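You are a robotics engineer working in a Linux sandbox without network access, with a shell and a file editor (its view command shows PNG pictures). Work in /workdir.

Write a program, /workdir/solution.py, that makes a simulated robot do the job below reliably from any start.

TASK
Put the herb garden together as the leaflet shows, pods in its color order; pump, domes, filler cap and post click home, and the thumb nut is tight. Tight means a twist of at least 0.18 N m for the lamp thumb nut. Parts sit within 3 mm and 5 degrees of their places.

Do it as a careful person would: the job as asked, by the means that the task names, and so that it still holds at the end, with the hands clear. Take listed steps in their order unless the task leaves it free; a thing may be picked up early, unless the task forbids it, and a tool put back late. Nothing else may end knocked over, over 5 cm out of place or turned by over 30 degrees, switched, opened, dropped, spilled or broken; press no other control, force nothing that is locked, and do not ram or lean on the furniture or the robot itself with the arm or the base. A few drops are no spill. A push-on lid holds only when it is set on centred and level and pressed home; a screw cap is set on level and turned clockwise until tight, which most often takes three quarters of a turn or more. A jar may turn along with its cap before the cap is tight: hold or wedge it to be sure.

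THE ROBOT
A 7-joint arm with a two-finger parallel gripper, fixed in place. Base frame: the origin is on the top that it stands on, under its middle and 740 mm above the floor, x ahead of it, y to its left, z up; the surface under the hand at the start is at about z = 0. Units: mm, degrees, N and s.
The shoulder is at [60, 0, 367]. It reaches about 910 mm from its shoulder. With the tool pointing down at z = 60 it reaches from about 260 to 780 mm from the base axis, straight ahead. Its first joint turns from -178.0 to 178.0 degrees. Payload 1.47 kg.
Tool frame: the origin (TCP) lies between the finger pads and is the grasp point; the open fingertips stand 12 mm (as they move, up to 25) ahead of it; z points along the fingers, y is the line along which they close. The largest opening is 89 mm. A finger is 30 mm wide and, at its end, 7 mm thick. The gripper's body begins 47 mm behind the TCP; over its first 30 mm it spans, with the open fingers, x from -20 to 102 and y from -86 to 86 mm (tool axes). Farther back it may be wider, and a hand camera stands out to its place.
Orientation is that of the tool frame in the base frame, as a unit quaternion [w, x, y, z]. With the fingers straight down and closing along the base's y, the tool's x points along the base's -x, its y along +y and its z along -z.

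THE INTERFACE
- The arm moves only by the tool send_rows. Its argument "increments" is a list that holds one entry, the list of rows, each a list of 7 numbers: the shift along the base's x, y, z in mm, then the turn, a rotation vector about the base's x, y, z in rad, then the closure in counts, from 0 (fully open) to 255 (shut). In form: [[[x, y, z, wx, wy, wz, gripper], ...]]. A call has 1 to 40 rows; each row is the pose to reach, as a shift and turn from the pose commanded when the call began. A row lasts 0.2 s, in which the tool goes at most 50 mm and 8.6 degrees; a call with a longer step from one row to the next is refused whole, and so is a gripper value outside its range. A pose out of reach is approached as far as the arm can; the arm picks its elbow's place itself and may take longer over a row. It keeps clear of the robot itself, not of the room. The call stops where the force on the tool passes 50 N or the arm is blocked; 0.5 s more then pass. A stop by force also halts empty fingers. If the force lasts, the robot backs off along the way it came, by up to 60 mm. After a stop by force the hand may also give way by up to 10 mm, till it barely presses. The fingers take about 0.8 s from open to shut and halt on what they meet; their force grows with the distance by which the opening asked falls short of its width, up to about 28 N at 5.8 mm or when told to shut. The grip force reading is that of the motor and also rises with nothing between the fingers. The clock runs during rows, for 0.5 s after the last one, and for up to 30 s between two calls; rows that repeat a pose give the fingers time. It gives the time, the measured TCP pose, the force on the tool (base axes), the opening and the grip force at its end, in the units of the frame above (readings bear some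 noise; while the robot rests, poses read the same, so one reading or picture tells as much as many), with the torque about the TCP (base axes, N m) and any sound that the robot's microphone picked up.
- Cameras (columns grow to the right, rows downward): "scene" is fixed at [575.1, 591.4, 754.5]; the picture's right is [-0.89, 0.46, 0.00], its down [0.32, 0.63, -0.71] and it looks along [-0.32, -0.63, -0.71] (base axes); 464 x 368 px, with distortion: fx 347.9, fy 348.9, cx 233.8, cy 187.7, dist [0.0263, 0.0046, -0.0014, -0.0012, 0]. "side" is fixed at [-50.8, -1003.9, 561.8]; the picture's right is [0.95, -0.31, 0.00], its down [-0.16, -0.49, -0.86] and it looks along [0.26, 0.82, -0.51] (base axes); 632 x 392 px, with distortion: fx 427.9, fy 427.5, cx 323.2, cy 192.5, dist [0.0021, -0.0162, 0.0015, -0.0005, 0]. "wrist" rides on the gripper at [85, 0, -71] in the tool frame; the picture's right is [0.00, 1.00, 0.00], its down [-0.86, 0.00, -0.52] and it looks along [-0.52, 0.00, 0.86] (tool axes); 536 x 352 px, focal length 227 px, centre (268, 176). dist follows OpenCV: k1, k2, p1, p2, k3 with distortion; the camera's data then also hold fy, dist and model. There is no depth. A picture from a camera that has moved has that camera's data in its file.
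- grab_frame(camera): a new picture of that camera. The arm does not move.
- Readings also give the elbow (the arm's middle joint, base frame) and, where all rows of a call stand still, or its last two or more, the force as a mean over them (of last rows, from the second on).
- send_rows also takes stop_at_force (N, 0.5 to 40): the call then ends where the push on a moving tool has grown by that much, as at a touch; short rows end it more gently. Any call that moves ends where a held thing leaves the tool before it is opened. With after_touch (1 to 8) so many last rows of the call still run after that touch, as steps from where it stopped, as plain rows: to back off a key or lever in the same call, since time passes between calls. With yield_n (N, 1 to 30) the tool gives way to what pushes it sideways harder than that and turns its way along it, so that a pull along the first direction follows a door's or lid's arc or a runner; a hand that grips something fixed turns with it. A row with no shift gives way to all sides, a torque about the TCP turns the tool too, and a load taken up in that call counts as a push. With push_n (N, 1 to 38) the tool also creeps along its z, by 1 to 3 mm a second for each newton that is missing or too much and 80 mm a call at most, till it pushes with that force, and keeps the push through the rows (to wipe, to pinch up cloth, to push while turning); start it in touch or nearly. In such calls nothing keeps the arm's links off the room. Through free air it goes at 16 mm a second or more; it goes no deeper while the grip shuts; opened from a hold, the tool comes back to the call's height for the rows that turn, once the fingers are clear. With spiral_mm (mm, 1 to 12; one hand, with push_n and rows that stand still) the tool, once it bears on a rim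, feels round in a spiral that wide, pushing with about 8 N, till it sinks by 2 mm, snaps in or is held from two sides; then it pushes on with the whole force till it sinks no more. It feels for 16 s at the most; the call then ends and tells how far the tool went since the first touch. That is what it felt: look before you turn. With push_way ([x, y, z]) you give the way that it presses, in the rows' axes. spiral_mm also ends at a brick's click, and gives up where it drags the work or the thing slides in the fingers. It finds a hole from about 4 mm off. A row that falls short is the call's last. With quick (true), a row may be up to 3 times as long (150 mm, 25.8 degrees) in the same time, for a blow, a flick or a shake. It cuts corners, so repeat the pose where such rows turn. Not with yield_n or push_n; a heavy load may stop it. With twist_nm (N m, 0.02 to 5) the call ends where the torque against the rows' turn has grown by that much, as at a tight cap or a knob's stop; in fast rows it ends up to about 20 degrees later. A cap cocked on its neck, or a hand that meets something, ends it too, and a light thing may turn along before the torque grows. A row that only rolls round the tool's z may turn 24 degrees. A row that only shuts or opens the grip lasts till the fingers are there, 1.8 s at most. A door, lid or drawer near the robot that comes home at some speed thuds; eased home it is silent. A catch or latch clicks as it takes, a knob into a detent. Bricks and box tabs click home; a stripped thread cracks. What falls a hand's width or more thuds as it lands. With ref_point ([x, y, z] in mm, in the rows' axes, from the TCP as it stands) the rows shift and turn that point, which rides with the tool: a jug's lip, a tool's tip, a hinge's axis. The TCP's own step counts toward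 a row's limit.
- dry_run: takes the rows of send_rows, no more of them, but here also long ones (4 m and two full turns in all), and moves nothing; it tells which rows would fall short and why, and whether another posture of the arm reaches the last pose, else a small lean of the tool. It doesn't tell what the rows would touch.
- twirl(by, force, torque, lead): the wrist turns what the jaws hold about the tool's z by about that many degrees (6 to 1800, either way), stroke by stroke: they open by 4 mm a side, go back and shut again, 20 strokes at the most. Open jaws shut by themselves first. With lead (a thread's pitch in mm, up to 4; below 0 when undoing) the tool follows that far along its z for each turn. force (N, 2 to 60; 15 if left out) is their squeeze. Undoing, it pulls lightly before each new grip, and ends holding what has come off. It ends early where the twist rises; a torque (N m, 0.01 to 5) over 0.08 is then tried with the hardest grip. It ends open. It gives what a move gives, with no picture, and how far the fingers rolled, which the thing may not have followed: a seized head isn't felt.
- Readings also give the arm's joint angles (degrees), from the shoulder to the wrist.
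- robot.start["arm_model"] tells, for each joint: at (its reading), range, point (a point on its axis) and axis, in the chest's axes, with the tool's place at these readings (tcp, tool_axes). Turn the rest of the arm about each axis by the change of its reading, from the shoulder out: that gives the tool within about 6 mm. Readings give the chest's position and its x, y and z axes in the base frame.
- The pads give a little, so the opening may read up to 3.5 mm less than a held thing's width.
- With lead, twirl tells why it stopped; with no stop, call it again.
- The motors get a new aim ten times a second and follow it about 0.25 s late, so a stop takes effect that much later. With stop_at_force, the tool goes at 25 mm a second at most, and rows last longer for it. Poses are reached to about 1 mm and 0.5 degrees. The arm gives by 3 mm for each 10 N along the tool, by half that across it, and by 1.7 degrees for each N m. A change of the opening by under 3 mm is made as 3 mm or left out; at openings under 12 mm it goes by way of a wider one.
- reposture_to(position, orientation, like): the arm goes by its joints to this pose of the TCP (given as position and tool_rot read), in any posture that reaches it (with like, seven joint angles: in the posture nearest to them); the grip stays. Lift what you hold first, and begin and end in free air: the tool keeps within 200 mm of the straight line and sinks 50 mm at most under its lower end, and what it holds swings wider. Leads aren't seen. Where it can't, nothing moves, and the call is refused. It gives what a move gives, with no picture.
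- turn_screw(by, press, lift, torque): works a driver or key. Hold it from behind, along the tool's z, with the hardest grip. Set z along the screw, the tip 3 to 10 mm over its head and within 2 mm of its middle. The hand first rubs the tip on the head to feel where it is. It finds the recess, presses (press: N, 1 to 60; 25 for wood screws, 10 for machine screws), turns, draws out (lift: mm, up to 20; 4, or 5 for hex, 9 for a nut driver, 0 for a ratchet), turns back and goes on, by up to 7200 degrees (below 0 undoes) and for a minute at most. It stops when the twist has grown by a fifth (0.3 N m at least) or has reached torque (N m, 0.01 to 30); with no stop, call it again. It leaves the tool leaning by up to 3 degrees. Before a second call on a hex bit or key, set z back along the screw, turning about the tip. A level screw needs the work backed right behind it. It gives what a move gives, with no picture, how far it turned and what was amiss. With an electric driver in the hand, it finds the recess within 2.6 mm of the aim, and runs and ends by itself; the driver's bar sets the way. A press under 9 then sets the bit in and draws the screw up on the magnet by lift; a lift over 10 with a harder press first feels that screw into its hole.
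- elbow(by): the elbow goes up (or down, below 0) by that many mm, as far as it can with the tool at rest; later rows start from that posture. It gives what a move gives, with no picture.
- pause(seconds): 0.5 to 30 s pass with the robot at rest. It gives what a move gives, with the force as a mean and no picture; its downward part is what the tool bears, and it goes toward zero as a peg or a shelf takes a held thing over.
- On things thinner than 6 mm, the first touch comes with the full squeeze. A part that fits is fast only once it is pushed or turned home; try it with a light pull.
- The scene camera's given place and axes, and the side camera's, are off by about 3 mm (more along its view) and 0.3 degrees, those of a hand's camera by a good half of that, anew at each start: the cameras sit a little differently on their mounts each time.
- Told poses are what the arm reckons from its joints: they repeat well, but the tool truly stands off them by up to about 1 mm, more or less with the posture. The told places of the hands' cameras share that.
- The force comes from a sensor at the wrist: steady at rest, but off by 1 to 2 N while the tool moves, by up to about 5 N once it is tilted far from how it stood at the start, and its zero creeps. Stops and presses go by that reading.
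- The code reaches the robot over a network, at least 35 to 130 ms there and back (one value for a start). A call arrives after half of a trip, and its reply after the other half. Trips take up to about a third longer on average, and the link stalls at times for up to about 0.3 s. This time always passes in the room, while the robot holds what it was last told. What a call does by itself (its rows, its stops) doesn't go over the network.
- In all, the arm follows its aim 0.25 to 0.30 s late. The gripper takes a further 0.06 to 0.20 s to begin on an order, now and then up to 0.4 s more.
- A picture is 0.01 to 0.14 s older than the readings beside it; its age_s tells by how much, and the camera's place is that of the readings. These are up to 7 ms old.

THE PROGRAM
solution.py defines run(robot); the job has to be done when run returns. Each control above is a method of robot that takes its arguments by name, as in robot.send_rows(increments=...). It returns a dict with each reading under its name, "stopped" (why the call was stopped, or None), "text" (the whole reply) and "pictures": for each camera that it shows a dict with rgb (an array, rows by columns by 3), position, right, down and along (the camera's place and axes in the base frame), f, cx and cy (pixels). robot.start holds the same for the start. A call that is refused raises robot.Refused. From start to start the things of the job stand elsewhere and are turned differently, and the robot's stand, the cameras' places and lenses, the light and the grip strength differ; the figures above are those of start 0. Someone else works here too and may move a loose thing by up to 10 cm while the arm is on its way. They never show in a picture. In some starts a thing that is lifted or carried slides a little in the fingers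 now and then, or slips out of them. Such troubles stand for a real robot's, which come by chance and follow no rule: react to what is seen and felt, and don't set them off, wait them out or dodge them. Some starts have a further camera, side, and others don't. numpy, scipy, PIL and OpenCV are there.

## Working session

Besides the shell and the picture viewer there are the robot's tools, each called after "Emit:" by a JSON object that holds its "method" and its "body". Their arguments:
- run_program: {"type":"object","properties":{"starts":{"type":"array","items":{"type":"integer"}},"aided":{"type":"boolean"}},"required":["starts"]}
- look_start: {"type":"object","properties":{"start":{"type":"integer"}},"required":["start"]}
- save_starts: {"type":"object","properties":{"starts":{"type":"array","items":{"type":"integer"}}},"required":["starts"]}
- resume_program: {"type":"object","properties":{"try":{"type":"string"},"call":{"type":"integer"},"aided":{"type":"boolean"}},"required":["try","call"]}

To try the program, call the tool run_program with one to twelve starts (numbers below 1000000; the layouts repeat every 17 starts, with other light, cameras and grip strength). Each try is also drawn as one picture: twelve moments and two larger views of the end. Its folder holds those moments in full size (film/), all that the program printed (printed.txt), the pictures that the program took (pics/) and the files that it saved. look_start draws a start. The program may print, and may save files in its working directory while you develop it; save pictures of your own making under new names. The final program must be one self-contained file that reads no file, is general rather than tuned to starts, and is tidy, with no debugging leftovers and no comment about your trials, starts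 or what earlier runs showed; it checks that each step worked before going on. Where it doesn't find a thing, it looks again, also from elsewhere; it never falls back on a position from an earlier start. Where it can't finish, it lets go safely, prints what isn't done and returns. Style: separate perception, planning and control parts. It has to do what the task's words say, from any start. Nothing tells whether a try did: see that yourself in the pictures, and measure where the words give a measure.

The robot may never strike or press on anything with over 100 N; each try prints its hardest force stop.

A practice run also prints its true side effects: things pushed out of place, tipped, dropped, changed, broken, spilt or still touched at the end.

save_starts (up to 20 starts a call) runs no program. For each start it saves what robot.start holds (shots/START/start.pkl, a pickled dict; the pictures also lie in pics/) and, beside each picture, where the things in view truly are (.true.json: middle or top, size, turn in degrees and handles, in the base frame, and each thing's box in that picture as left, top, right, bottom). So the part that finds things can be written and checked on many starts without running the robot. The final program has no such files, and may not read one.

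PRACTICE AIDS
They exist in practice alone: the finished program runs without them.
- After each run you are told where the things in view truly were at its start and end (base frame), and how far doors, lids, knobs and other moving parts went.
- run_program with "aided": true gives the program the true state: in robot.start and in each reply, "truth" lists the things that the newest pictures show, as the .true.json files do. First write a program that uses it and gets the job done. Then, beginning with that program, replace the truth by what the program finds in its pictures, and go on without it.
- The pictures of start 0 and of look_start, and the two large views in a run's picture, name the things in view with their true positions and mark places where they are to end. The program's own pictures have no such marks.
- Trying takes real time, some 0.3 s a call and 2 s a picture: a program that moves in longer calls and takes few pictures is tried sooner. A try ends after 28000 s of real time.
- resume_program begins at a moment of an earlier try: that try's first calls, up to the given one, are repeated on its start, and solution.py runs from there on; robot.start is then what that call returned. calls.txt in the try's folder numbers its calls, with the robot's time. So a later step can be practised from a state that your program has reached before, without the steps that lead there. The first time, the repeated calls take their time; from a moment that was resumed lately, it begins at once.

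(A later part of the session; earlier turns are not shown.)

```bash
cd /workdir && ls && wc -l src/* && cat src/f_ctrl.py
```

```text
a.log
b.log
backup
build.py
c1.log
c2.log
cache.py
cs.py
dbg.py
dev.py
drops.pkl
drops.py
e1.py
e2.py
e3.py
e80.py
e81.py
e82.py
e83.py
ed.py
ex.py
ex2.py
ex3.py
m1.py
m2.py
m3.py
m4.py
m5.py
m6.py
m7.py
m8.py
meas.py
mock.py
mont.py
o1.log
o1.py
o2.log
old
p1.py
p2.py
p3.py
p4.py
pd.py
pf.py
pics
q1.py
q2.pkl
q2.py
q3.py
q4.py
q5.pkl
q5.py
raw.py
runs
s1.py
sc
shots
show.py
sl.py
solution.py
src
st.py
start0
sv.py
t1.py
t10.py
t11.py
t12.py
t13.py
t14.py
t2.py
t3.py
t34.py
t4.py
t41.py
t48.py
t5.py
t50.py
t51.py
t52.py
t53.py
t54.py
t6.py
t60.py
t61.py
t62.py
t63.py
t64.py
t7.py
t70.py
t71.py
t72.py
t73.py
t74.py
t75.py
t76.py
t77.py
t8.py
t9.py
up.py
v
x_debug.py
x_dry.py
x_e.py
x_e1.py
x_fault.py
x_survey.py
x_t.py
z1.py
z2.py
    21 src/a_head.py
   241 src/b_geom.py
   233 src/b_kit.py
   453 src/c_perc.py
   321 src/c_scene.py
   185 src/c_seek.py
   111 src/d_kin.py
   398 src/e_plan.py
   161 src/e_step.py
   174 src/f_ctrl.py
   491 src/g_job.py
  2789 total


# =============================================================================
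# 4. Control
# =============================================================================

class Trouble(Exception):
    """A step went otherwise than planned; the job looks again and tries anew."""


class Dropped(Trouble):
    """The part has left the fingers."""


def counts_for(opening):
    """The gripper's closure for an opening."""
    return float(np.interp(opening, (0, 19.6, 36.4, 88.8), (255, 200, 150, 0)))


def stiffness_at(tool):
    """About how hard (N for each mm) the arm presses down; it is much stiffer near its base."""
    return float(np.clip(3.3 * (420 / np.linalg.norm(tool[:2, 3] - SHOULDER[:2])) ** 2, 2.5, 25))


class Arm:
    """The robot's calls, with the readings of the last one."""

    def __init__(self, robot):
        self.robot, self.mount = robot, Mount()
        self.closure = 0.0
        self.held_width = None      # the opening at which a part is held
        self.sounds = []
        self._read(robot.start)

    def _read(self, reply):
        w, x, y, z = reply["tool_rot"]
        self.tool = pose(reply["position"], Rotation.from_quat([x, y, z, w]).as_matrix())
        self.joints = np.array(reply["joint angles"])
        self.opening = reply["gripper_width"]
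        self.force, self.stopped = np.array(reply["force"]), reply.get("stopped")
        if reply.get("heard"):
            self.sounds.append(str(reply["heard"]))
        if self.held_width is not None and self.opening < self.held_width - 2:
            self.held_width = None
            raise Dropped("the part has left the fingers")

    def _call(self, name, **arguments):
        try:
            reply = getattr(self.robot, name)(**arguments)
        except self.robot.Refused as refusal:
            raise Trouble(f"the robot refused a move ({refusal})") from None
        self._read(reply)

    @property
    def clicked(self):
        return any("snap" in sound or "click" in sound for sound in self.sounds)

    def above(self, tool):
        return self.tool[2, 3] - tool[2, 3]

    def picture(self):
        return self.robot.grab_frame(camera="wrist")["pictures"]["wrist"], self.tool, self.opening

    def look(self):
        return View(*self.picture(), self.mount)

    def _rows(self, tools, **options):
        back = self.tool[:3, :3].T
        rows = [[*(tool[:3, 3] - self.tool[:3, 3]), *rotvec(tool[:3, :3] @ back), self.closure] for tool in tools]
        self._call("send_rows", increments=[np.array(rows).tolist()], **options)

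    def follow(self, tools, **options):
        """Runs through poses, in as many calls as it takes; tells whether the last one was reached."""
        tools, misses = list(tools), 0
        while tools:
            tools[:1] = between(self.tool, tools[0], 48, 8.4)
            turns = np.array([np.linalg.norm(rotvec(tool[:3, :3] @ self.tool[:3, :3].T)) for tool in tools[:40]])
            count = int(np.argmax(np.r_[turns > 2.6, True]))
            self._rows(tools[:count], **options)
            missed = not close(self.tool, tools[count - 1], 6)
            misses += missed
            if self.stopped or misses > 1 or not close(self.tool, tools[count - 1], 20):
                return False
            del tools[:count - missed]
        return True

    def glide(self, goal, step=20.0):
        """Goes straight to a pose, a step in each row."""
        if not self.follow(between(self.tool, goal, step)):
            raise Trouble(f"a straight move fell short ({self.stopped})")

    def settle(self, goal):
        """Takes out what is left between the tool and a pose nearby."""
        for _ in range(2):
            if not close(self.tool, goal, 0.35):
                self.glide(goal, 10)

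    def feel(self, goal, force, step=4.0):
        """Goes straight to a pose, but stops at a touch; tells whether it got there. A stop counts as a touch
        once it has come twice at one place."""
        step = min(step, max(16 / stiffness_at(goal), 1.0))
        for _ in range(4):
            before = self.tool
            if self.follow(between(self.tool, goal, step), stop_at_force=force):
                return True
            if close(self.tool, goal, 1) or close(self.tool, before, 1.5) or "blocked" in str(self.stopped):
                break
            step = min(step, 2.0) if close(self.tool, goal, 30) else step
        return close(self.tool, goal, 1)

    def shift(self, by, step=8.0):
        """Moves by an offset, whatever the tool is bearing on."""
        self._rows(between(self.tool, shifted(self.tool, by), step))

    def lean_on(self, force, **options):
        """Keeps a light push straight down for a moment."""
        self._rows([self.tool] * 8, push_n=force, push_way=[0, 0, -1], **options)

    def feel_round(self, unladen):
        """Feels round in a spiral for the hole that the held part has just missed."""
        self.lean_on(9, spiral_mm=5)
        bearing = self.force[2] - unladen[2]
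        if bearing > 3:
            self.shift((bearing - 1.5) / stiffness_at(self.tool) * UP)

    def bear_down(self, force, depth, unladen):
        """Presses straight down in small steps, giving way sideways, until it has reached a force or a depth or
        something clicks; then it takes the push off again."""
        start, asked = self.tool[:3, 3], np.zeros(3)
        for _ in range(24):
            push, moved = self.force - unladen, self.tool[:3, 3] - start
            if self.clicked or push[2] > force - 1.5 or moved[2] < -depth:
                break
            step = np.r_[0.1 * push[:2] - 0.5 * moved[:2], -min(7, force - push[2]) / stiffness_at(self.tool)]
            self.shift(step)
            asked += step
            if self.stopped:
                return
        if asked.any():
            self.shift(self.tool[:3, 3] - start - asked)

    def swing(self, joints):
        """Goes straight by the joints to a posture; where that is refused, rows trace the tool's way."""
        goal = forward(joints)[3]
        x, y, z, w = Rotation.from_matrix(goal[:3, :3]).as_quat().tolist()
        try:
            self._read(self.robot.reposture_to(position=goal[:3, 3].tolist(), orientation=[w, x, y, z],
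                                               like=joints.tolist()))
        except self.robot.Refused:
            tools = [self.tool, *(forward(angles)[3] for angles in joint_line(self.joints, joints))]
            self.follow([tool for a, b in zip(tools, tools[1:]) for tool in between(a, b, 40, 8)])
        if self.stopped or not close(self.tool, goal, 8):
            raise Trouble(f"the arm fell short of its way ({self.stopped})")

    def set_jaws(self, opening):
        self.held_width = None
        closure = 0.0 if opening >= FULL_OPENING else counts_for(opening)
        if closure != self.closure:
            self.closure = closure
            self._rows([self.tool])

    def grasp(self, width, opening=0.0):
        """Shuts the jaws toward an opening, on something of that width."""
        self.set_jaws(opening)
        if not width - 4.5 < self.opening < width + 3.5:
            raise Trouble(f"the jaws shut to {self.opening:.0f} mm instead of {width:.0f} mm")
        self.held_width = self.opening

    def twirl(self, degrees, torque, lead):
        """Turns what is between the jaws along its thread; tells whether the twist has risen to the torque."""
        self.held_width = None
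        self._call("twirl", by=degrees, torque=torque, lead=lead)
        self.closure = counts_for(self.opening)
        return "twist" in str(self.stopped)
```

```bash
cd /workdir && cat src/g_job.py
```

```text
# =============================================================================
# 5. The job
# =============================================================================

TOUCH = 5.0                 # N, the push that counts as a touch
FULL_PUSH = 40.0            # N, more than any part needs to click
PUSH_IN_GRIP = {DOME: 8.0, PUMP: 22.0, CAP: 22.0, POST: 22.0}   # N, what the grip passes on without sliding
DOME_SQUEEZE = 5.0          # by how much the jaws shut on a dome, which must not be squeezed hard
PROUD = 4.0                 # a part that stands higher than this above its seat sits badly
NUT_TWIST, NUT_LEAD = 0.27, 1.25
ASLANT = (10, 0, -10, LOOK_DOWN, 25)    # the tilts, best first, from which it shows how a part lies
INSERTIONS = 2              # how often a part is offered to its seat in one grip

# Levels above which the hand travels: over anything at all, and over the small loose parts wherever they may be.
OVER_ALL, OVER_PARTS = Thing(TABLE, upright(0, 0, 268)), Thing(TABLE, upright(0, 0, 66))

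INNER_RING = survey_ring(390, 450, np.linspace(-115, 85, 9), 90)
OUTER_RINGS = (survey_ring(600, 410, np.linspace(-100, 100, 11), -90),
               survey_ring(330, 420, np.linspace(-100, 100, 8), -90),
               survey_ring(560, 410, np.linspace(-110, 110, 11), 90))


class Job:
    """The arm, what it knows of the table, and what it holds."""

    def __init__(self, robot):
        self.arm, self.scene, self.load, self.steps = Arm(robot), None, None, []
        self.aim = None         # the tool pose that the hand last made for
        self.lost_at = None     # where to look first for a part that has gone missing

    def attempt(self, name, action, tries):
        """Does an action, and after each trouble anew; tells whether it came through."""
        for _ in range(tries):
            self.aim = None
            try:
                action()
                return True
            except Trouble as trouble:
                print(f"{name}: {trouble}")
                if self.aim is not None and not isinstance(trouble, Dropped):
                    self.scene.shunned.append(self.aim)
        return False

    # ---- Getting about ----

    @property
    def hand(self):
        return Hand(self.load.grip.width, self.load.kind, self.load.in_hand) if self.load else Hand(self.arm.opening)

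    def travel(self, goal, level=OVER_PARTS):
        """Goes through free air to a pose; from a posture that has no way there, the arm is eased first."""
        arm, things = self.arm, [*(self.scene.things if self.scene else [Thing(STAND, np.eye(4))]), level]
        stations = route(arm.joints, goal, self.hand, things)
        if stations is None and np.isfinite(strain_at(goal, arm.opening, things)):
            self.rise_to(HIGH_UP)
            arm.follow(way_to_ease(arm.joints, self.hand, things))
            stations = route(arm.joints, goal, self.hand, things)
        if stations is None:
            raise Trouble("there is no free way")
        for joints in stations:
            arm.swing(joints)

    def approach(self, stop):
        """Travels to where the way in to a stop begins."""
        self.aim = stop.tool
        self.travel(stop.way_in[-1])

    def leave(self, corners, planned_start):
        """Follows a way out that was planned from a pose close to the tool's."""
        error = inverse(planned_start) @ self.arm.tool
        tools = [tool @ error for tool in (planned_start, *corners)]
        if not self.arm.follow([tool for a, b in zip(tools, tools[1:]) for tool in between(a, b, 14, 4)]):
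            raise Trouble(f"the way out was blocked ({self.arm.stopped})")

    def get_clear(self):
        """Brings the hand from wherever it is into free air."""
        arm = self.arm
        if self.hand.gaps(arm.tool, [*self.scene.things, OVER_PARTS], 25).min() < (20 if self.load else 6):
            if not self.load:
                arm.set_jaws(min(arm.opening + 8, FULL_OPENING))
            arm.shift(8 * UP)
            corners = way_out(arm.tool, LIFT, self.hand, self.scene.things) or [raised(arm.tool, LIFT)]
            self.leave(corners, arm.tool)

    def rise_to(self, height):
        """Goes straight up to a height, or as far as the arm can."""
        if self.arm.tool[2, 3] < height:
            self.arm.follow(between(self.arm.tool, raised(self.arm.tool, height - self.arm.tool[2, 3]), 30))

    # ---- Looking ----

    def tour(self, ring):
        """Pictures from those poses of a ring that can be reached over the table, beginning at its nearer end."""
        scene, pictures = self.scene, []
        if scene:
            ring = [tool for tool in ring if scene.on_table(tool[None, :3, 3], 110)[0]]
        blind = not scene or scene.lacking([LEAFLET, TANK, HOLDER])
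        self.arm.set_jaws(FULL_OPENING)
        for tool in ring[::-1] if ring and apart(ring[-1], self.arm.tool) < apart(ring[0], self.arm.tool) else ring:
            try:
                self.rise_to(HIGH_UP if blind else 150)
                self.travel(tool, OVER_ALL if blind else OVER_PARTS)
                pictures.append(self.arm.picture())
            except Trouble as trouble:
                print(f"a view is left out: {trouble}")
        return pictures

    def views_from(self, ring):
        return [View(*picture, self.arm.mount) for picture in self.tour(ring)]

    def views_at(self, point, distance, count, tilts=(LOOK_DOWN, 0, -35), subject=()):
        """Views of a point from up to so many different sides."""
        views, yaws = [], list(range(0, 360, 30))
        self.arm.set_jaws(FULL_OPENING)
        while len(views) < count:
            tool = plan_view(point, distance, [*self.scene.things, OVER_PARTS], yaws, tilts, subject)
            if tool is None:
                break
            yaws = [yaw for yaw in yaws if abs(wrap(yaw - yaw_of(tool) - 180)) > 70]
            try:
                self.travel(tool)
                views.append(self.arm.look())
            except Trouble as trouble:
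                print(f"a view is left out: {trouble}")
                self.get_clear()
        return views

    def survey(self):
        """Finds the table, the kit and the leaflet, and reads the pods' order."""
        self.scene, mount = None, self.arm.mount
        pictures = self.tour(INNER_RING)
        if not pictures:
            raise Trouble("the arm cannot look over the table")
        mount.balance_on_wood([picture for picture, _, _ in pictures])
        views = [View(*picture, mount) for picture in pictures]
        outline = table_outline(views)
        if outline is None:
            raise Trouble("the table cannot be made out")
        scene = self.scene = Scene(outline)
        for ring in OUTER_RINGS:
            views += self.views_from(ring)
            gather(scene, LARGE, views)
            calibrate(mount, [thing for thing in scene.things if thing.kind in (TANK, DECK, LAMP)], views, scene.blinds)
            read_table(scene, views)
            if not scene.lacking():
                break
        if scene.lacking([TANK, LEAFLET]):
            raise Trouble("the tank or the leaflet cannot be found")
        leaflet = scene.first(LEAFLET)
        order = read_order(views, leaflet)
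        if order is None:
            panel = carry(leaflet.pose, LEAFLET_PODS.mean(axis=0))
            order = read_order(self.views_at(panel, 200, 3, (20, 0, 35, LOOK_DOWN), [leaflet]), leaflet)
        if order is None:
            raise Trouble("the pods' order cannot be read from the leaflet")
        self.steps = leaflet_steps(scene.first(TANK), order)

    def forget(self, part):
        self.scene.loose.remove(part)
        self.lost_at = part.middle

    def pick_out(self, kind, views, centre=(0, 0, 0), radius=1000.0):
        """Adds a part to the scene if the views seem to show it, and views from close by bear that out."""
        scene = self.scene
        if kind in IN_HOLDER and scene.all_of(HOLDER):
            look_in_holder(scene, views)
        for guess in Seeker(scene, kind, views).sightings(centre, radius, 5)[:3] if scene.lacking([kind]) else ():
            if guess.score > 0.55 and scene.lacking([kind]):
                scene.loose.append(guess.thing)
                close_by = self.views_at(guess.thing.middle, 150 + kind.radius, 3, ASLANT, [guess.thing])
                scene.loose.remove(guess.thing)
                sightings = Seeker(scene, kind, close_by + views).sightings(guess.thing.middle, kind.radius + 20, 2)
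                if sightings and sightings[0].score > 0.8:
                    scene.add(sightings[0].thing)

    def look_for(self, kind):
        """Looks for a part that the scene lacks: where it was lost, then over the whole table. Gives what is found."""
        scene, centre, views, known = self.scene, self.lost_at, [], list(self.scene.loose)
        self.lost_at = None
        if centre is not None:
            views = self.views_at(np.r_[centre[:2], 30], 350, 3, (-5, LOOK_DOWN, 10, -35))
            locate_garden(scene, scene.built[0].middle, views)
            self.pick_out(kind, views, centre, 300)
        for ring in (INNER_RING, *OUTER_RINGS):
            if scene.lacking([kind]):
                views = views[-12:] + self.views_from(ring)
                self.pick_out(kind, views)
        return [part for part in scene.loose if part.kind is kind and part not in known]

    # ---- Taking a part ----

    def measure(self, part):
        """Measures a loose part from where the hand is; gives how far that has moved it."""
        sighting, before = sight_again(self.scene, part, [self.arm.look()]), part.middle
        if not present(sighting, 0.45):
            raise Trouble("the part is not where it was")
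        part.pose = sighting.thing.pose
        return np.linalg.norm(part.middle - before)

    def take(self, transfer, by_feel=False):
        """Takes a part as planned and lifts it. If that fails, the part is looked for anew."""
        arm, part, grip, stop = self.arm, transfer.part, transfer.grip, transfer.pick
        unplace = inverse(part.pose)
        arm.set_jaws(grip.wide)
        self.approach(stop)
        try:
            doubtful = not by_feel and (self.measure(part) > 3 or len(stop.way_in) > 1)
            for corner in stop.way_in[::-1]:
                arm.glide(part.pose @ unplace @ corner, 10)
            if doubtful:
                self.measure(part)
                arm.glide(part.pose @ unplace @ stop.way_in[0], 10)
            if not arm.feel(part.pose @ unplace @ stop.tool, TOUCH):
                raise Trouble("the fingers met something on their way to the part")
            arm.settle(part.pose @ unplace @ stop.tool)
            arm.grasp(grip.width, grip.width - DOME_SQUEEZE if part.kind is DOME else 0.0)
        finally:
            self.forget(part)
        self.load, self.lost_at = Load(Thing(part.kind, part.pose @ stop.spin), grip, arm.look(), self.scene.blinds), None
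        self.leave(stop.way_out, stop.tool)

    def fetch(self, step):
        """Gets a part for a step into the hand, in a grip with which it can be fitted."""
        scene, first_choice = self.scene, []
        if self.lost_at is not None or not scene.loose_of(step.kind):
            first_choice = self.look_for(step.kind)
        for _ in range(4):
            transfer = plan_step(scene, step, first_choice) or plan_step(scene, step, scene.loose_of(step.kind))
            if transfer is None:
                for part in scene.loose_of(step.kind):
                    self.forget(part)
                raise Trouble("no part for it can be found and reached")
            self.take(transfer)
            if transfer.target.is_seat:
                return
            first_choice = [self.set_down(transfer.target)]
        raise Trouble("the part cannot be got into the right grip")

    # ---- Setting a part down ----

    def hover(self, target):
        """Carries the part over a target and sees, against two backgrounds, how it sits in the fingers.
        Gives the stop there and the views."""
        arm, stop = self.arm, plan_put(self.scene, self.load.kind, self.load.grip, target)
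        if stop is None:
            self.load.attempts = INSERTIONS
            raise Trouble("the part cannot be set down in this grip")
        self.approach(stop)
        views = [arm.look()]
        self.rise_to(arm.tool[2, 3] + 30)
        views.append(arm.look())
        self.load.follow(views)
        return stop, views

    def let_go(self):
        self.arm.set_jaws(self.load.grip.loose)
        self.load = None

    def set_down(self, target):
        """Sets the part down at a target that is not its seat, and gives it as it stands there."""
        arm, part = self.arm, Thing(self.load.kind, target.pose)
        stop, _ = self.hover(target)
        goal = target.pose @ stop.spin @ inverse(self.load.in_hand)
        arm.glide(raised(goal, target.hover), 14)
        if arm.feel(raised(goal, 20), TOUCH):
            arm.feel(raised(goal, -8), 3, 2)
        if arm.above(goal) > 12 * (1 + self.load.refusals):
            self.load.refusals += 1
            raise Trouble("the part meets something on its way down")
        self.let_go()
        self.scene.loose.append(part)
        self.leave(stop.way_out, stop.tool)
        return part

    def put_aside(self):
        """Sets the part down wherever there is room; how it has come to rest will be looked at anew."""
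        target = plan_aside(self.scene, self.load.thing(self.arm.tool), self.load.grip, self.load.origin)
        if target is None:
            self.load.attempts = 0
            raise Trouble("there is no room to set the part down")
        self.forget(self.set_down(target))

    # ---- Fitting a part ----

    def lower(self, step, goal):
        """Lowers the part toward its seat until it touches; gives how far it stands above the seat then."""
        arm = self.arm
        if arm.feel(raised(goal, step.entry + 4), TOUCH):
            arm.settle(raised(goal, step.entry + 4))
            arm.feel(raised(goal, -3), TOUCH, 3)
        return arm.above(goal)

    def lay_in(self, step, goal):
        """Lays the deck in the tank; while its lip meets the rim, it is tried a little to each side."""
        for offset in 1.7 * self.load.attempts * np.array([(0, 0), (-1, 0), (1, 0), (0, -1), (0, 1)]):
            height = self.lower(step, shifted(goal, step.target.pose[:3, :2] @ offset))
            if height < step.rim:
                return
            self.arm.shift(10 * UP)
            if height > step.entry + 3:
                break
        raise Trouble("the deck does not go into the tank")

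    def push_in(self, step, goal):
        """Brings the part into its hole and down to its seat, as firmly as the grip allows."""
        arm, unladen = self.arm, self.arm.force
        if self.lower(step, goal) > step.rim and not arm.clicked:
            arm.feel_round(unladen)
        if 6 < arm.above(goal) < step.rim and not arm.clicked:
            arm.feel(raised(arm.tool, -arm.above(goal)), 2 * TOUCH, 3)
        if arm.above(goal) < step.rim and (step.kind in CLICKING or arm.above(goal) > 1.5):
            arm.bear_down(PUSH_IN_GRIP.get(step.kind, 2 * TOUCH), arm.above(goal) + 1.5, unladen)
        step.fast = step.kind in CLICKING and arm.clicked
        if arm.above(goal) > min(step.rim + 1, 8) and not step.fast:
            raise Trouble(f"the part stops {arm.above(goal):.0f} mm above its seat")

    def insert(self, step):
        """Carries the part over its seat, measures both, and lets it go in the seat."""
        arm, scene, load = self.arm, self.scene, self.load
        load.attempts += 1
        stop, views = self.hover(step.target)
        doubt = 0.5 if step.kind is DECK else 2.0       # the deck hides most of the tank
        held = [load.thing(view.tool) for view in views]
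        if not measure_garden(scene, step.base.part, step.target.pose[:3, 3], views, held, doubt):
            self.rise_to(arm.tool[2, 3] + 120)
            if not find_again(scene, scene.built, [arm.look()], [load.thing(arm.tool)]):
                load.attempts = INSERTIONS
            raise Trouble("the garden is not where it was")
        goal = step.target.pose @ stop.spin @ inverse(load.in_hand)
        arm.glide(raised(goal, step.hover), 10)
        arm.sounds.clear()
        if step.kind is NUT:
            self.lower(step, goal)
            arm.lean_on(4)
            self.load = None
            self.build_in(step)
            self.turn_nut(step)
        else:
            (self.lay_in if step.kind is DECK else self.push_in)(step, goal)
            self.let_go()
            self.build_in(step)
        self.leave(stop.way_out, stop.tool)

    def build_in(self, step):
        step.part = Thing(step.kind, step.target.pose)
        self.scene.built.append(step.part)

    def unseat(self, step):
        """Notes that a step's part is not in its seat after all."""
        self.scene.built.remove(step.part)
        self.lost_at, step.part, step.proud, step.fast = step.part.middle, None, None, False

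    def check(self, step):
        """Makes sure by pictures, from other sides too if need be, that the part is in its seat."""
        if not (seated(self.scene, step.part, [self.arm.look()])
                or seated(self.scene, step.part, self.views_at(step.part.middle, 240, 2))):
            step.proud = PROUD / 2
            raise Trouble("the part is not seen in its seat")

    def retrieve(self, step):
        """Takes a part that sits badly off its seat again."""
        part = Thing(step.kind, raised(step.target.pose, step.proud))
        self.unseat(step)
        transfer = to_seat(self.scene, part, step, np.inf)
        if transfer:
            self.scene.loose.append(part)
            self.take(transfer, by_feel=True)
            self.load.attempts = INSERTIONS

    # ---- Making a part fast ----

    def touch_top(self, step, force=0.0):
        """Sets the fingertips on a part in its seat and, unless it sits badly, presses with a force.
        Gives how far the part stands above its seat at the end."""
        arm, stop = self.arm, plan_touch(self.scene, step)
        if stop is None:
            raise Trouble("the part's top cannot be reached")
        self.approach(stop)
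        arm.set_jaws(CROWNS[step.kind][0])
        arm.glide(raised(stop.tool, 22), 10)
        unladen = arm.force
        arm.sounds.clear()
        missing = arm.feel(raised(stop.tool, -5), TOUCH, 3)
        if force and not missing and arm.above(stop.tool) < PROUD:
            arm.bear_down(force, PROUD + 2, unladen)
        height = arm.above(stop.tool)
        step.fast = step.fast or (step.kind in CLICKING and arm.clicked)
        if missing:
            self.unseat(step)
        self.leave(stop.way_in, stop.tool)
        if missing:
            raise Trouble("the part is not in its seat")
        return height

    def press(self, step):
        """Presses a part home: it has to click, or else bear the full push right down in its seat."""
        height = self.touch_top(step, FULL_PUSH)
        if not step.fast and height > 0:
            step.proud = height
            raise Trouble(f"the part does not click and stands {height:.1f} mm above its seat")

    def turn_nut(self, step):
        """Turns the nut between the jaws until it is tight or the arm has wound itself up, and lets it go."""
        arm, posture = self.arm, self.arm.joints
        for _ in range(4):
            step.fast = arm.twirl(720, NUT_TWIST, NUT_LEAD)
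            if arm.stopped or arm.opening < 25 or np.abs(arm.joints - posture)[:6].max() > 30:
                break
        arm.set_jaws(50)

    def tighten(self, step):
        """Goes on with the nut until it is tight and all the way down; one that has jammed higher up comes off."""
        arm, grip = self.arm, min(grips_of(NUT, (0,)), key=lambda grip: grip.drawback)
        for _ in range(4):
            height = self.touch_top(step)
            if step.fast and height < 2.5:
                return
            stop = plan_pick(self.scene.without(step.part), Thing(NUT, raised(step.target.pose, max(height, 0))), grip)
            if stop is None:
                break
            arm.set_jaws(grip.wide)
            self.approach(stop)
            if not arm.feel(stop.tool, TOUCH):
                break
            if step.fast:
                arm.twirl(-1080, 2 * NUT_TWIST, -NUT_LEAD)
                arm.set_jaws(grip.wide)
                step.proud = step.entry
                raise Trouble("the nut has jammed on its way down")
            self.turn_nut(step)
            self.leave(stop.way_in, stop.tool)
        raise Trouble("the nut is not tight yet")

    # ---- A step as a whole ----

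    def advance(self, step):
        """Does what is left of a step, from whatever state a trouble has left."""
        if self.load and self.arm.held_width is None:
            fallen, self.load = self.load.thing(self.arm.tool), None
            self.lost_at = fallen.middle
            if apart(fallen.pose, step.target.pose) < 20:
                self.build_in(step)
        self.get_clear()
        if step.proud is not None:
            self.retrieve(step)
        if self.load and self.load.attempts >= INSERTIONS:
            self.put_aside()
            middle = self.scene.built[0].middle
            locate_garden(self.scene, middle, self.views_at(middle, 380, 2))
        if step.part is None:
            if not self.load:
                self.fetch(step)
            self.insert(step)
        if step.kind is NUT:
            self.tighten(step)
        elif not step.fast:
            self.check(step)
            if step.kind in CLICKING:
                self.press(step)
        step.done = True

    def stand_down(self):
        """Sets down what the hand holds and brings the hand clear."""
        if self.arm.held_width is None:
            self.load = None
        self.get_clear()
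        if self.load:
            self.put_aside()

    def give_up_load(self):
        """Lowers what the hand still holds onto whatever is under it, and lets it go there."""
        if self.load and self.arm.held_width is not None:
            self.arm.feel(raised(self.arm.tool, -self.arm.tool[2, 3]), TOUCH)
            self.let_go()
            self.rise_to(HIGH_UP)


def run(robot):
    job = Job(robot)
    if not job.attempt("survey", job.survey, 3):
        print("Not done: nothing is put together.")
        return
    for step in job.steps:
        if not job.attempt(step.name, functools.partial(job.advance, step), 12):
            if not job.attempt("standing down", job.stand_down, 3):
                job.attempt("letting go", job.give_up_load, 2)
            print("Not done: " + ", ".join(step.name for step in job.steps if not step.done) + ".")
            return
    print("The herb garden is put together.")
```

```bash
cd /workdir && cat src/e_step.py
```

```text
# ---- The leaflet's steps ----------------------------------------------------

TILTS = (0, 12, -12, 22, -22, 32, -32)
STEEP_TILTS = (*TILTS, 45, -45, 56, -56)
ALL_TILTS = (*STEEP_TILTS, 76, -76, 90, -90, 104, -104, 124, -124, 135, -135, 148, -148, 180)
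EASY = 3.0      # a transfer that strains more than this is compared with one by way of a new grip

CLICKING = (PUMP, DOME, CAP, POST)

# The opening with which the fingertips are set on a part's top, and the height of that top.
CROWNS = {PUMP: (14, 30.0), DOME: (0, 38.0), CAP: (0, 24.0), POST: (0, 203.0), NUT: (0, 22.0)}


class Step:
    """The fitting of one part.

    base, place  the step whose part this one sits on, and its seat there
    entry        how far above its seat the part meets what takes it
    rim          a part that stops higher than this above its seat bears on a rim
    part         the part, once it has been let go at its seat
    proud        how far the part stands above its seat if it sits badly, else None
    fast         whether the part has clicked or been turned tight
    """

    def __init__(self, name, kind, base=None, place=(0, 0, 0), entry=0.0, rim=0.0, hover=None):
        self.name, self.kind, self.base, self.place = name, kind, base, place
        self.entry, self.rim, self.hover = entry, rim, hover or entry + 21
        self.part, self.proud, self.fast, self.done = None, None, False, False

    @property
    def bases(self):
        return [self.base, *self.base.bases] if self.base else []

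    @property
    def target(self):
        touching = [step.part for step in self.bases] if self.base.base else []
        return Target(self.base.part.pose @ pose(self.place), touching, self.hover, is_seat=True)


def leaflet_steps(tank, order):
    """The fittings in the leaflet's order, for the pods' colours from left to right."""
    start = Step("tank", TANK)
    start.part = tank
    pump = Step("pump", PUMP, start, (0, -5, 11), 7, 3.5, hover=95)
    deck = Step("deck", DECK, start, (0, 0, 79.5), 9, 1.5)
    baskets = [Step(f"basket {n + 1}", BASKET, deck, (x, POD_ROW, -29), 42, 33) for n, x in enumerate(POD_PLACES)]
    pods = [Step(f"{colour} pod", PODS[colour], basket, (0, 0, 3.5), 53.5, 44) for colour, basket in zip(order, baskets)]
    domes = [Step(f"dome {n + 1}", DOME, basket, (0, 0, 44.5), 23, 4.5) for n, basket in enumerate(baskets)]
    gauge = Step("gauge", GAUGE, deck, (-108, FRONT_ROW, -47.5), 60.5, 45)
    cap = Step("filler cap", CAP, deck, (108, FRONT_ROW, 4.1), 9, 4, hover=45)
    post = Step("post", POST, start, (0, SOCKET, 51.3), 34.7, 25)
    lamp = Step("lamp", LAMP, post, (0, 0, 168), 35, 15)
    nut = Step("thumb nut", NUT, lamp, (0, 0, 24), 11.5, 9)
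    return [pump, deck, *baskets, *pods, *domes, gauge, cap, post, lamp, nut]


def footprint(kind, frame, step):
    """Mask of the cells of a grid, centred on the origin, that a kind covers at a pose."""
    reach = int(kind.radius / step) + 2
    cells = np.round(carry(frame, kind.skin)[:, :2] / step + reach).astype(np.int32)
    return cv2.fillConvexPoly(np.zeros((2 * reach + 1, 2 * reach + 1), np.uint8), cv2.convexHull(cells), 1)


def free_spots(scene, part, rest, count=4):
    """Targets on the table, in easy reach and with room round them, at which a part can be set down at a rest."""
    kind, stands, step = part.kind, rest[2, 2] > 0.9, 15.0
    if kind is GAUGE and stands:
        return []       # it cannot stand on its tip
    line = np.arange(-780, 781, step)
    places = np.stack(np.meshgrid(SHOULDER[0] + line, line, [0.0]), axis=-1).reshape(-1, 3)
    inside, room = scene.on_table(places, 35), np.zeros(len(places), np.float32)
    room[inside] = np.min([thing.distance(places[inside] + height * UP)
                           for thing in scene.without(part).blinds for height in (15, 70, 140)], axis=0)
    centred = shifted(rest, -carry(rest, kind.middle) * (1, 1, 0))
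    yaws = np.arange(0, (kind.period or 1) if stands else 360, 15 if kind is DECK else 45)
    frames = [upright(0, 0, 0, yaw_of(part.pose) + yaw) @ centred for yaw in yaws]
    rooms = np.array([cv2.erode(room.reshape(len(line), -1), footprint(kind, frame, step)).ravel() for frame in frames])
    ranges = np.linalg.norm(places[:, :2] - SHOULDER[:2], axis=1)
    costs = 3 * squeeze(rooms - 14, 90) + ((ranges - 430) / 220) ** 2 + ~scene.on_table(places, kind.radius + 60)
    costs += np.where(ranges < 680, np.linalg.norm(places[:, :2] - part.middle[:2], axis=1) / 900, np.inf)
    targets = []
    for _ in range(count):
        best = costs.min(axis=0).argmin()
        targets += [Target(shifted(frame, places[best]), [scene.top], LIFT, is_seat=False)
                    for frame, cost in zip(frames, costs[:, best]) if np.isfinite(cost)]
        costs[:, np.linalg.norm(places - places[best], axis=1) < 90] = np.inf
    return targets


def side_rests(kind):
    return [rest for rest in kind.rests if abs(rest[2, 2]) < 0.5]


def to_seat(scene, part, step, bound):
    """The best transfer of a part straight to its seat."""
    tilts = (0,) if part.kind is NUT else STEEP_TILTS if part.kind in IN_HOLDER and not part.stands else TILTS
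    return plan_transfer(scene, part, grips_of(part.kind, tilts), [step.target], bound)


def to_stand(scene, part, step, bound):
    """The best transfer of a part to a spot where it stands, and from which it goes to its seat with more ease."""
    spots = [spot for spot in free_spots(scene, part, np.eye(4))[:8]
             if to_seat(scene.without(part), Thing(part.kind, spot.pose), step, bound - 1.2)]
    return plan_transfer(scene, part, grips_of(part.kind, TILTS if part.stands else ALL_TILTS, True), spots, bound)


def to_side(scene, part, step, bound):
    """The best transfer of a part to a spot where it lies on its side and from which it can be taken on; or else to
    the middle of the arm's reach, as it lies."""
    def leads_on(spot):
        return any(plan(scene.without(part), Thing(part.kind, spot.pose), step, 9) for plan in (to_seat, to_stand))

    for rest in side_rests(part.kind):
        for spot in free_spots(scene, part, rest, 2):
            transfer = plan_transfer(scene, part, grips_of(part.kind, ALL_TILTS, True), [spot], bound)
            if transfer and leads_on(spot):
                return transfer
    spots = [] if part.stands else free_spots(scene, part, part.kind.rests[part.rest], 2)
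    spots = [spot for spot in spots if not close(spot.pose, part.pose, 60)]
    return plan_transfer(scene, part, grips_of(part.kind, ALL_TILTS, True), spots, bound)


def plan_step(scene, step, parts):
    """The first transfer on the easiest way of bringing one of some parts to a step's seat; None if there is none."""
    parts, best = sorted(parts, key=lambda part: abs(np.linalg.norm(part.middle - SHOULDER) - 550)), None
    if not parts or not any(plan_put(scene.without(parts[0]), step.kind, grip, step.target)
                            for grip in grips_of(step.kind, TILTS)):
        return None
    for plan, good_enough in ((to_seat, 0), (to_stand, EASY), (to_side, np.inf)):
        for part in parts if best is None or best.strain > good_enough else ():
            best = plan(scene, part, step, best.strain - 0.15 if best else np.inf) or best
    return best


def plan_aside(scene, part, grip, origin):
    """A target at which a held part can be got rid of: in the holder, on a free spot, or at the pose it was taken
    from. None if there is none."""
    targets = [spot for rest in (np.eye(4), *side_rests(part.kind)) for spot in free_spots(scene, part, rest, 8)]
    targets.append(Target(origin, [scene.top], LIFT, is_seat=False))
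    for holder in scene.all_of(HOLDER) if part.kind is GAUGE else ():
        targets.insert(0, Target(holder.pose @ IN_HOLDER[GAUGE], [holder], LIFT, is_seat=False))
    return next((target for bound in (2.4, np.inf) for target in targets
                 if plan_put(scene, part.kind, grip, target, bound)), None)


def plan_touch(scene, step):
    """The stop at which the fingertips lie on the top of a part in its seat; None if there is none."""
    opening, height = CROWNS[step.kind]
    scene = scene.without(step.part)
    best, bound = None, np.inf
    for tilt, heading in itertools.product(TILTS, (0, 90) if step.kind.period == 180 else (0,)):
        frame = tool_pose((0, 0, height), heading, tilt) @ pose((-14 * np.sign(tilt), 0, -fingertip(opening)))
        drawback = 0.3 * (tilt != 0) + (tilt / 30) ** 2
        for stop in stops_at(scene, step.target.pose, step.kind, frame, (opening,), (), bound - drawback)[:3]:
            stop.way_in = way_out(stop.tool, 55, Hand(opening), scene.things)
            if stop.way_in:
                best, bound = stop, stop.strain + drawback - 0.1
                break
    return best
```

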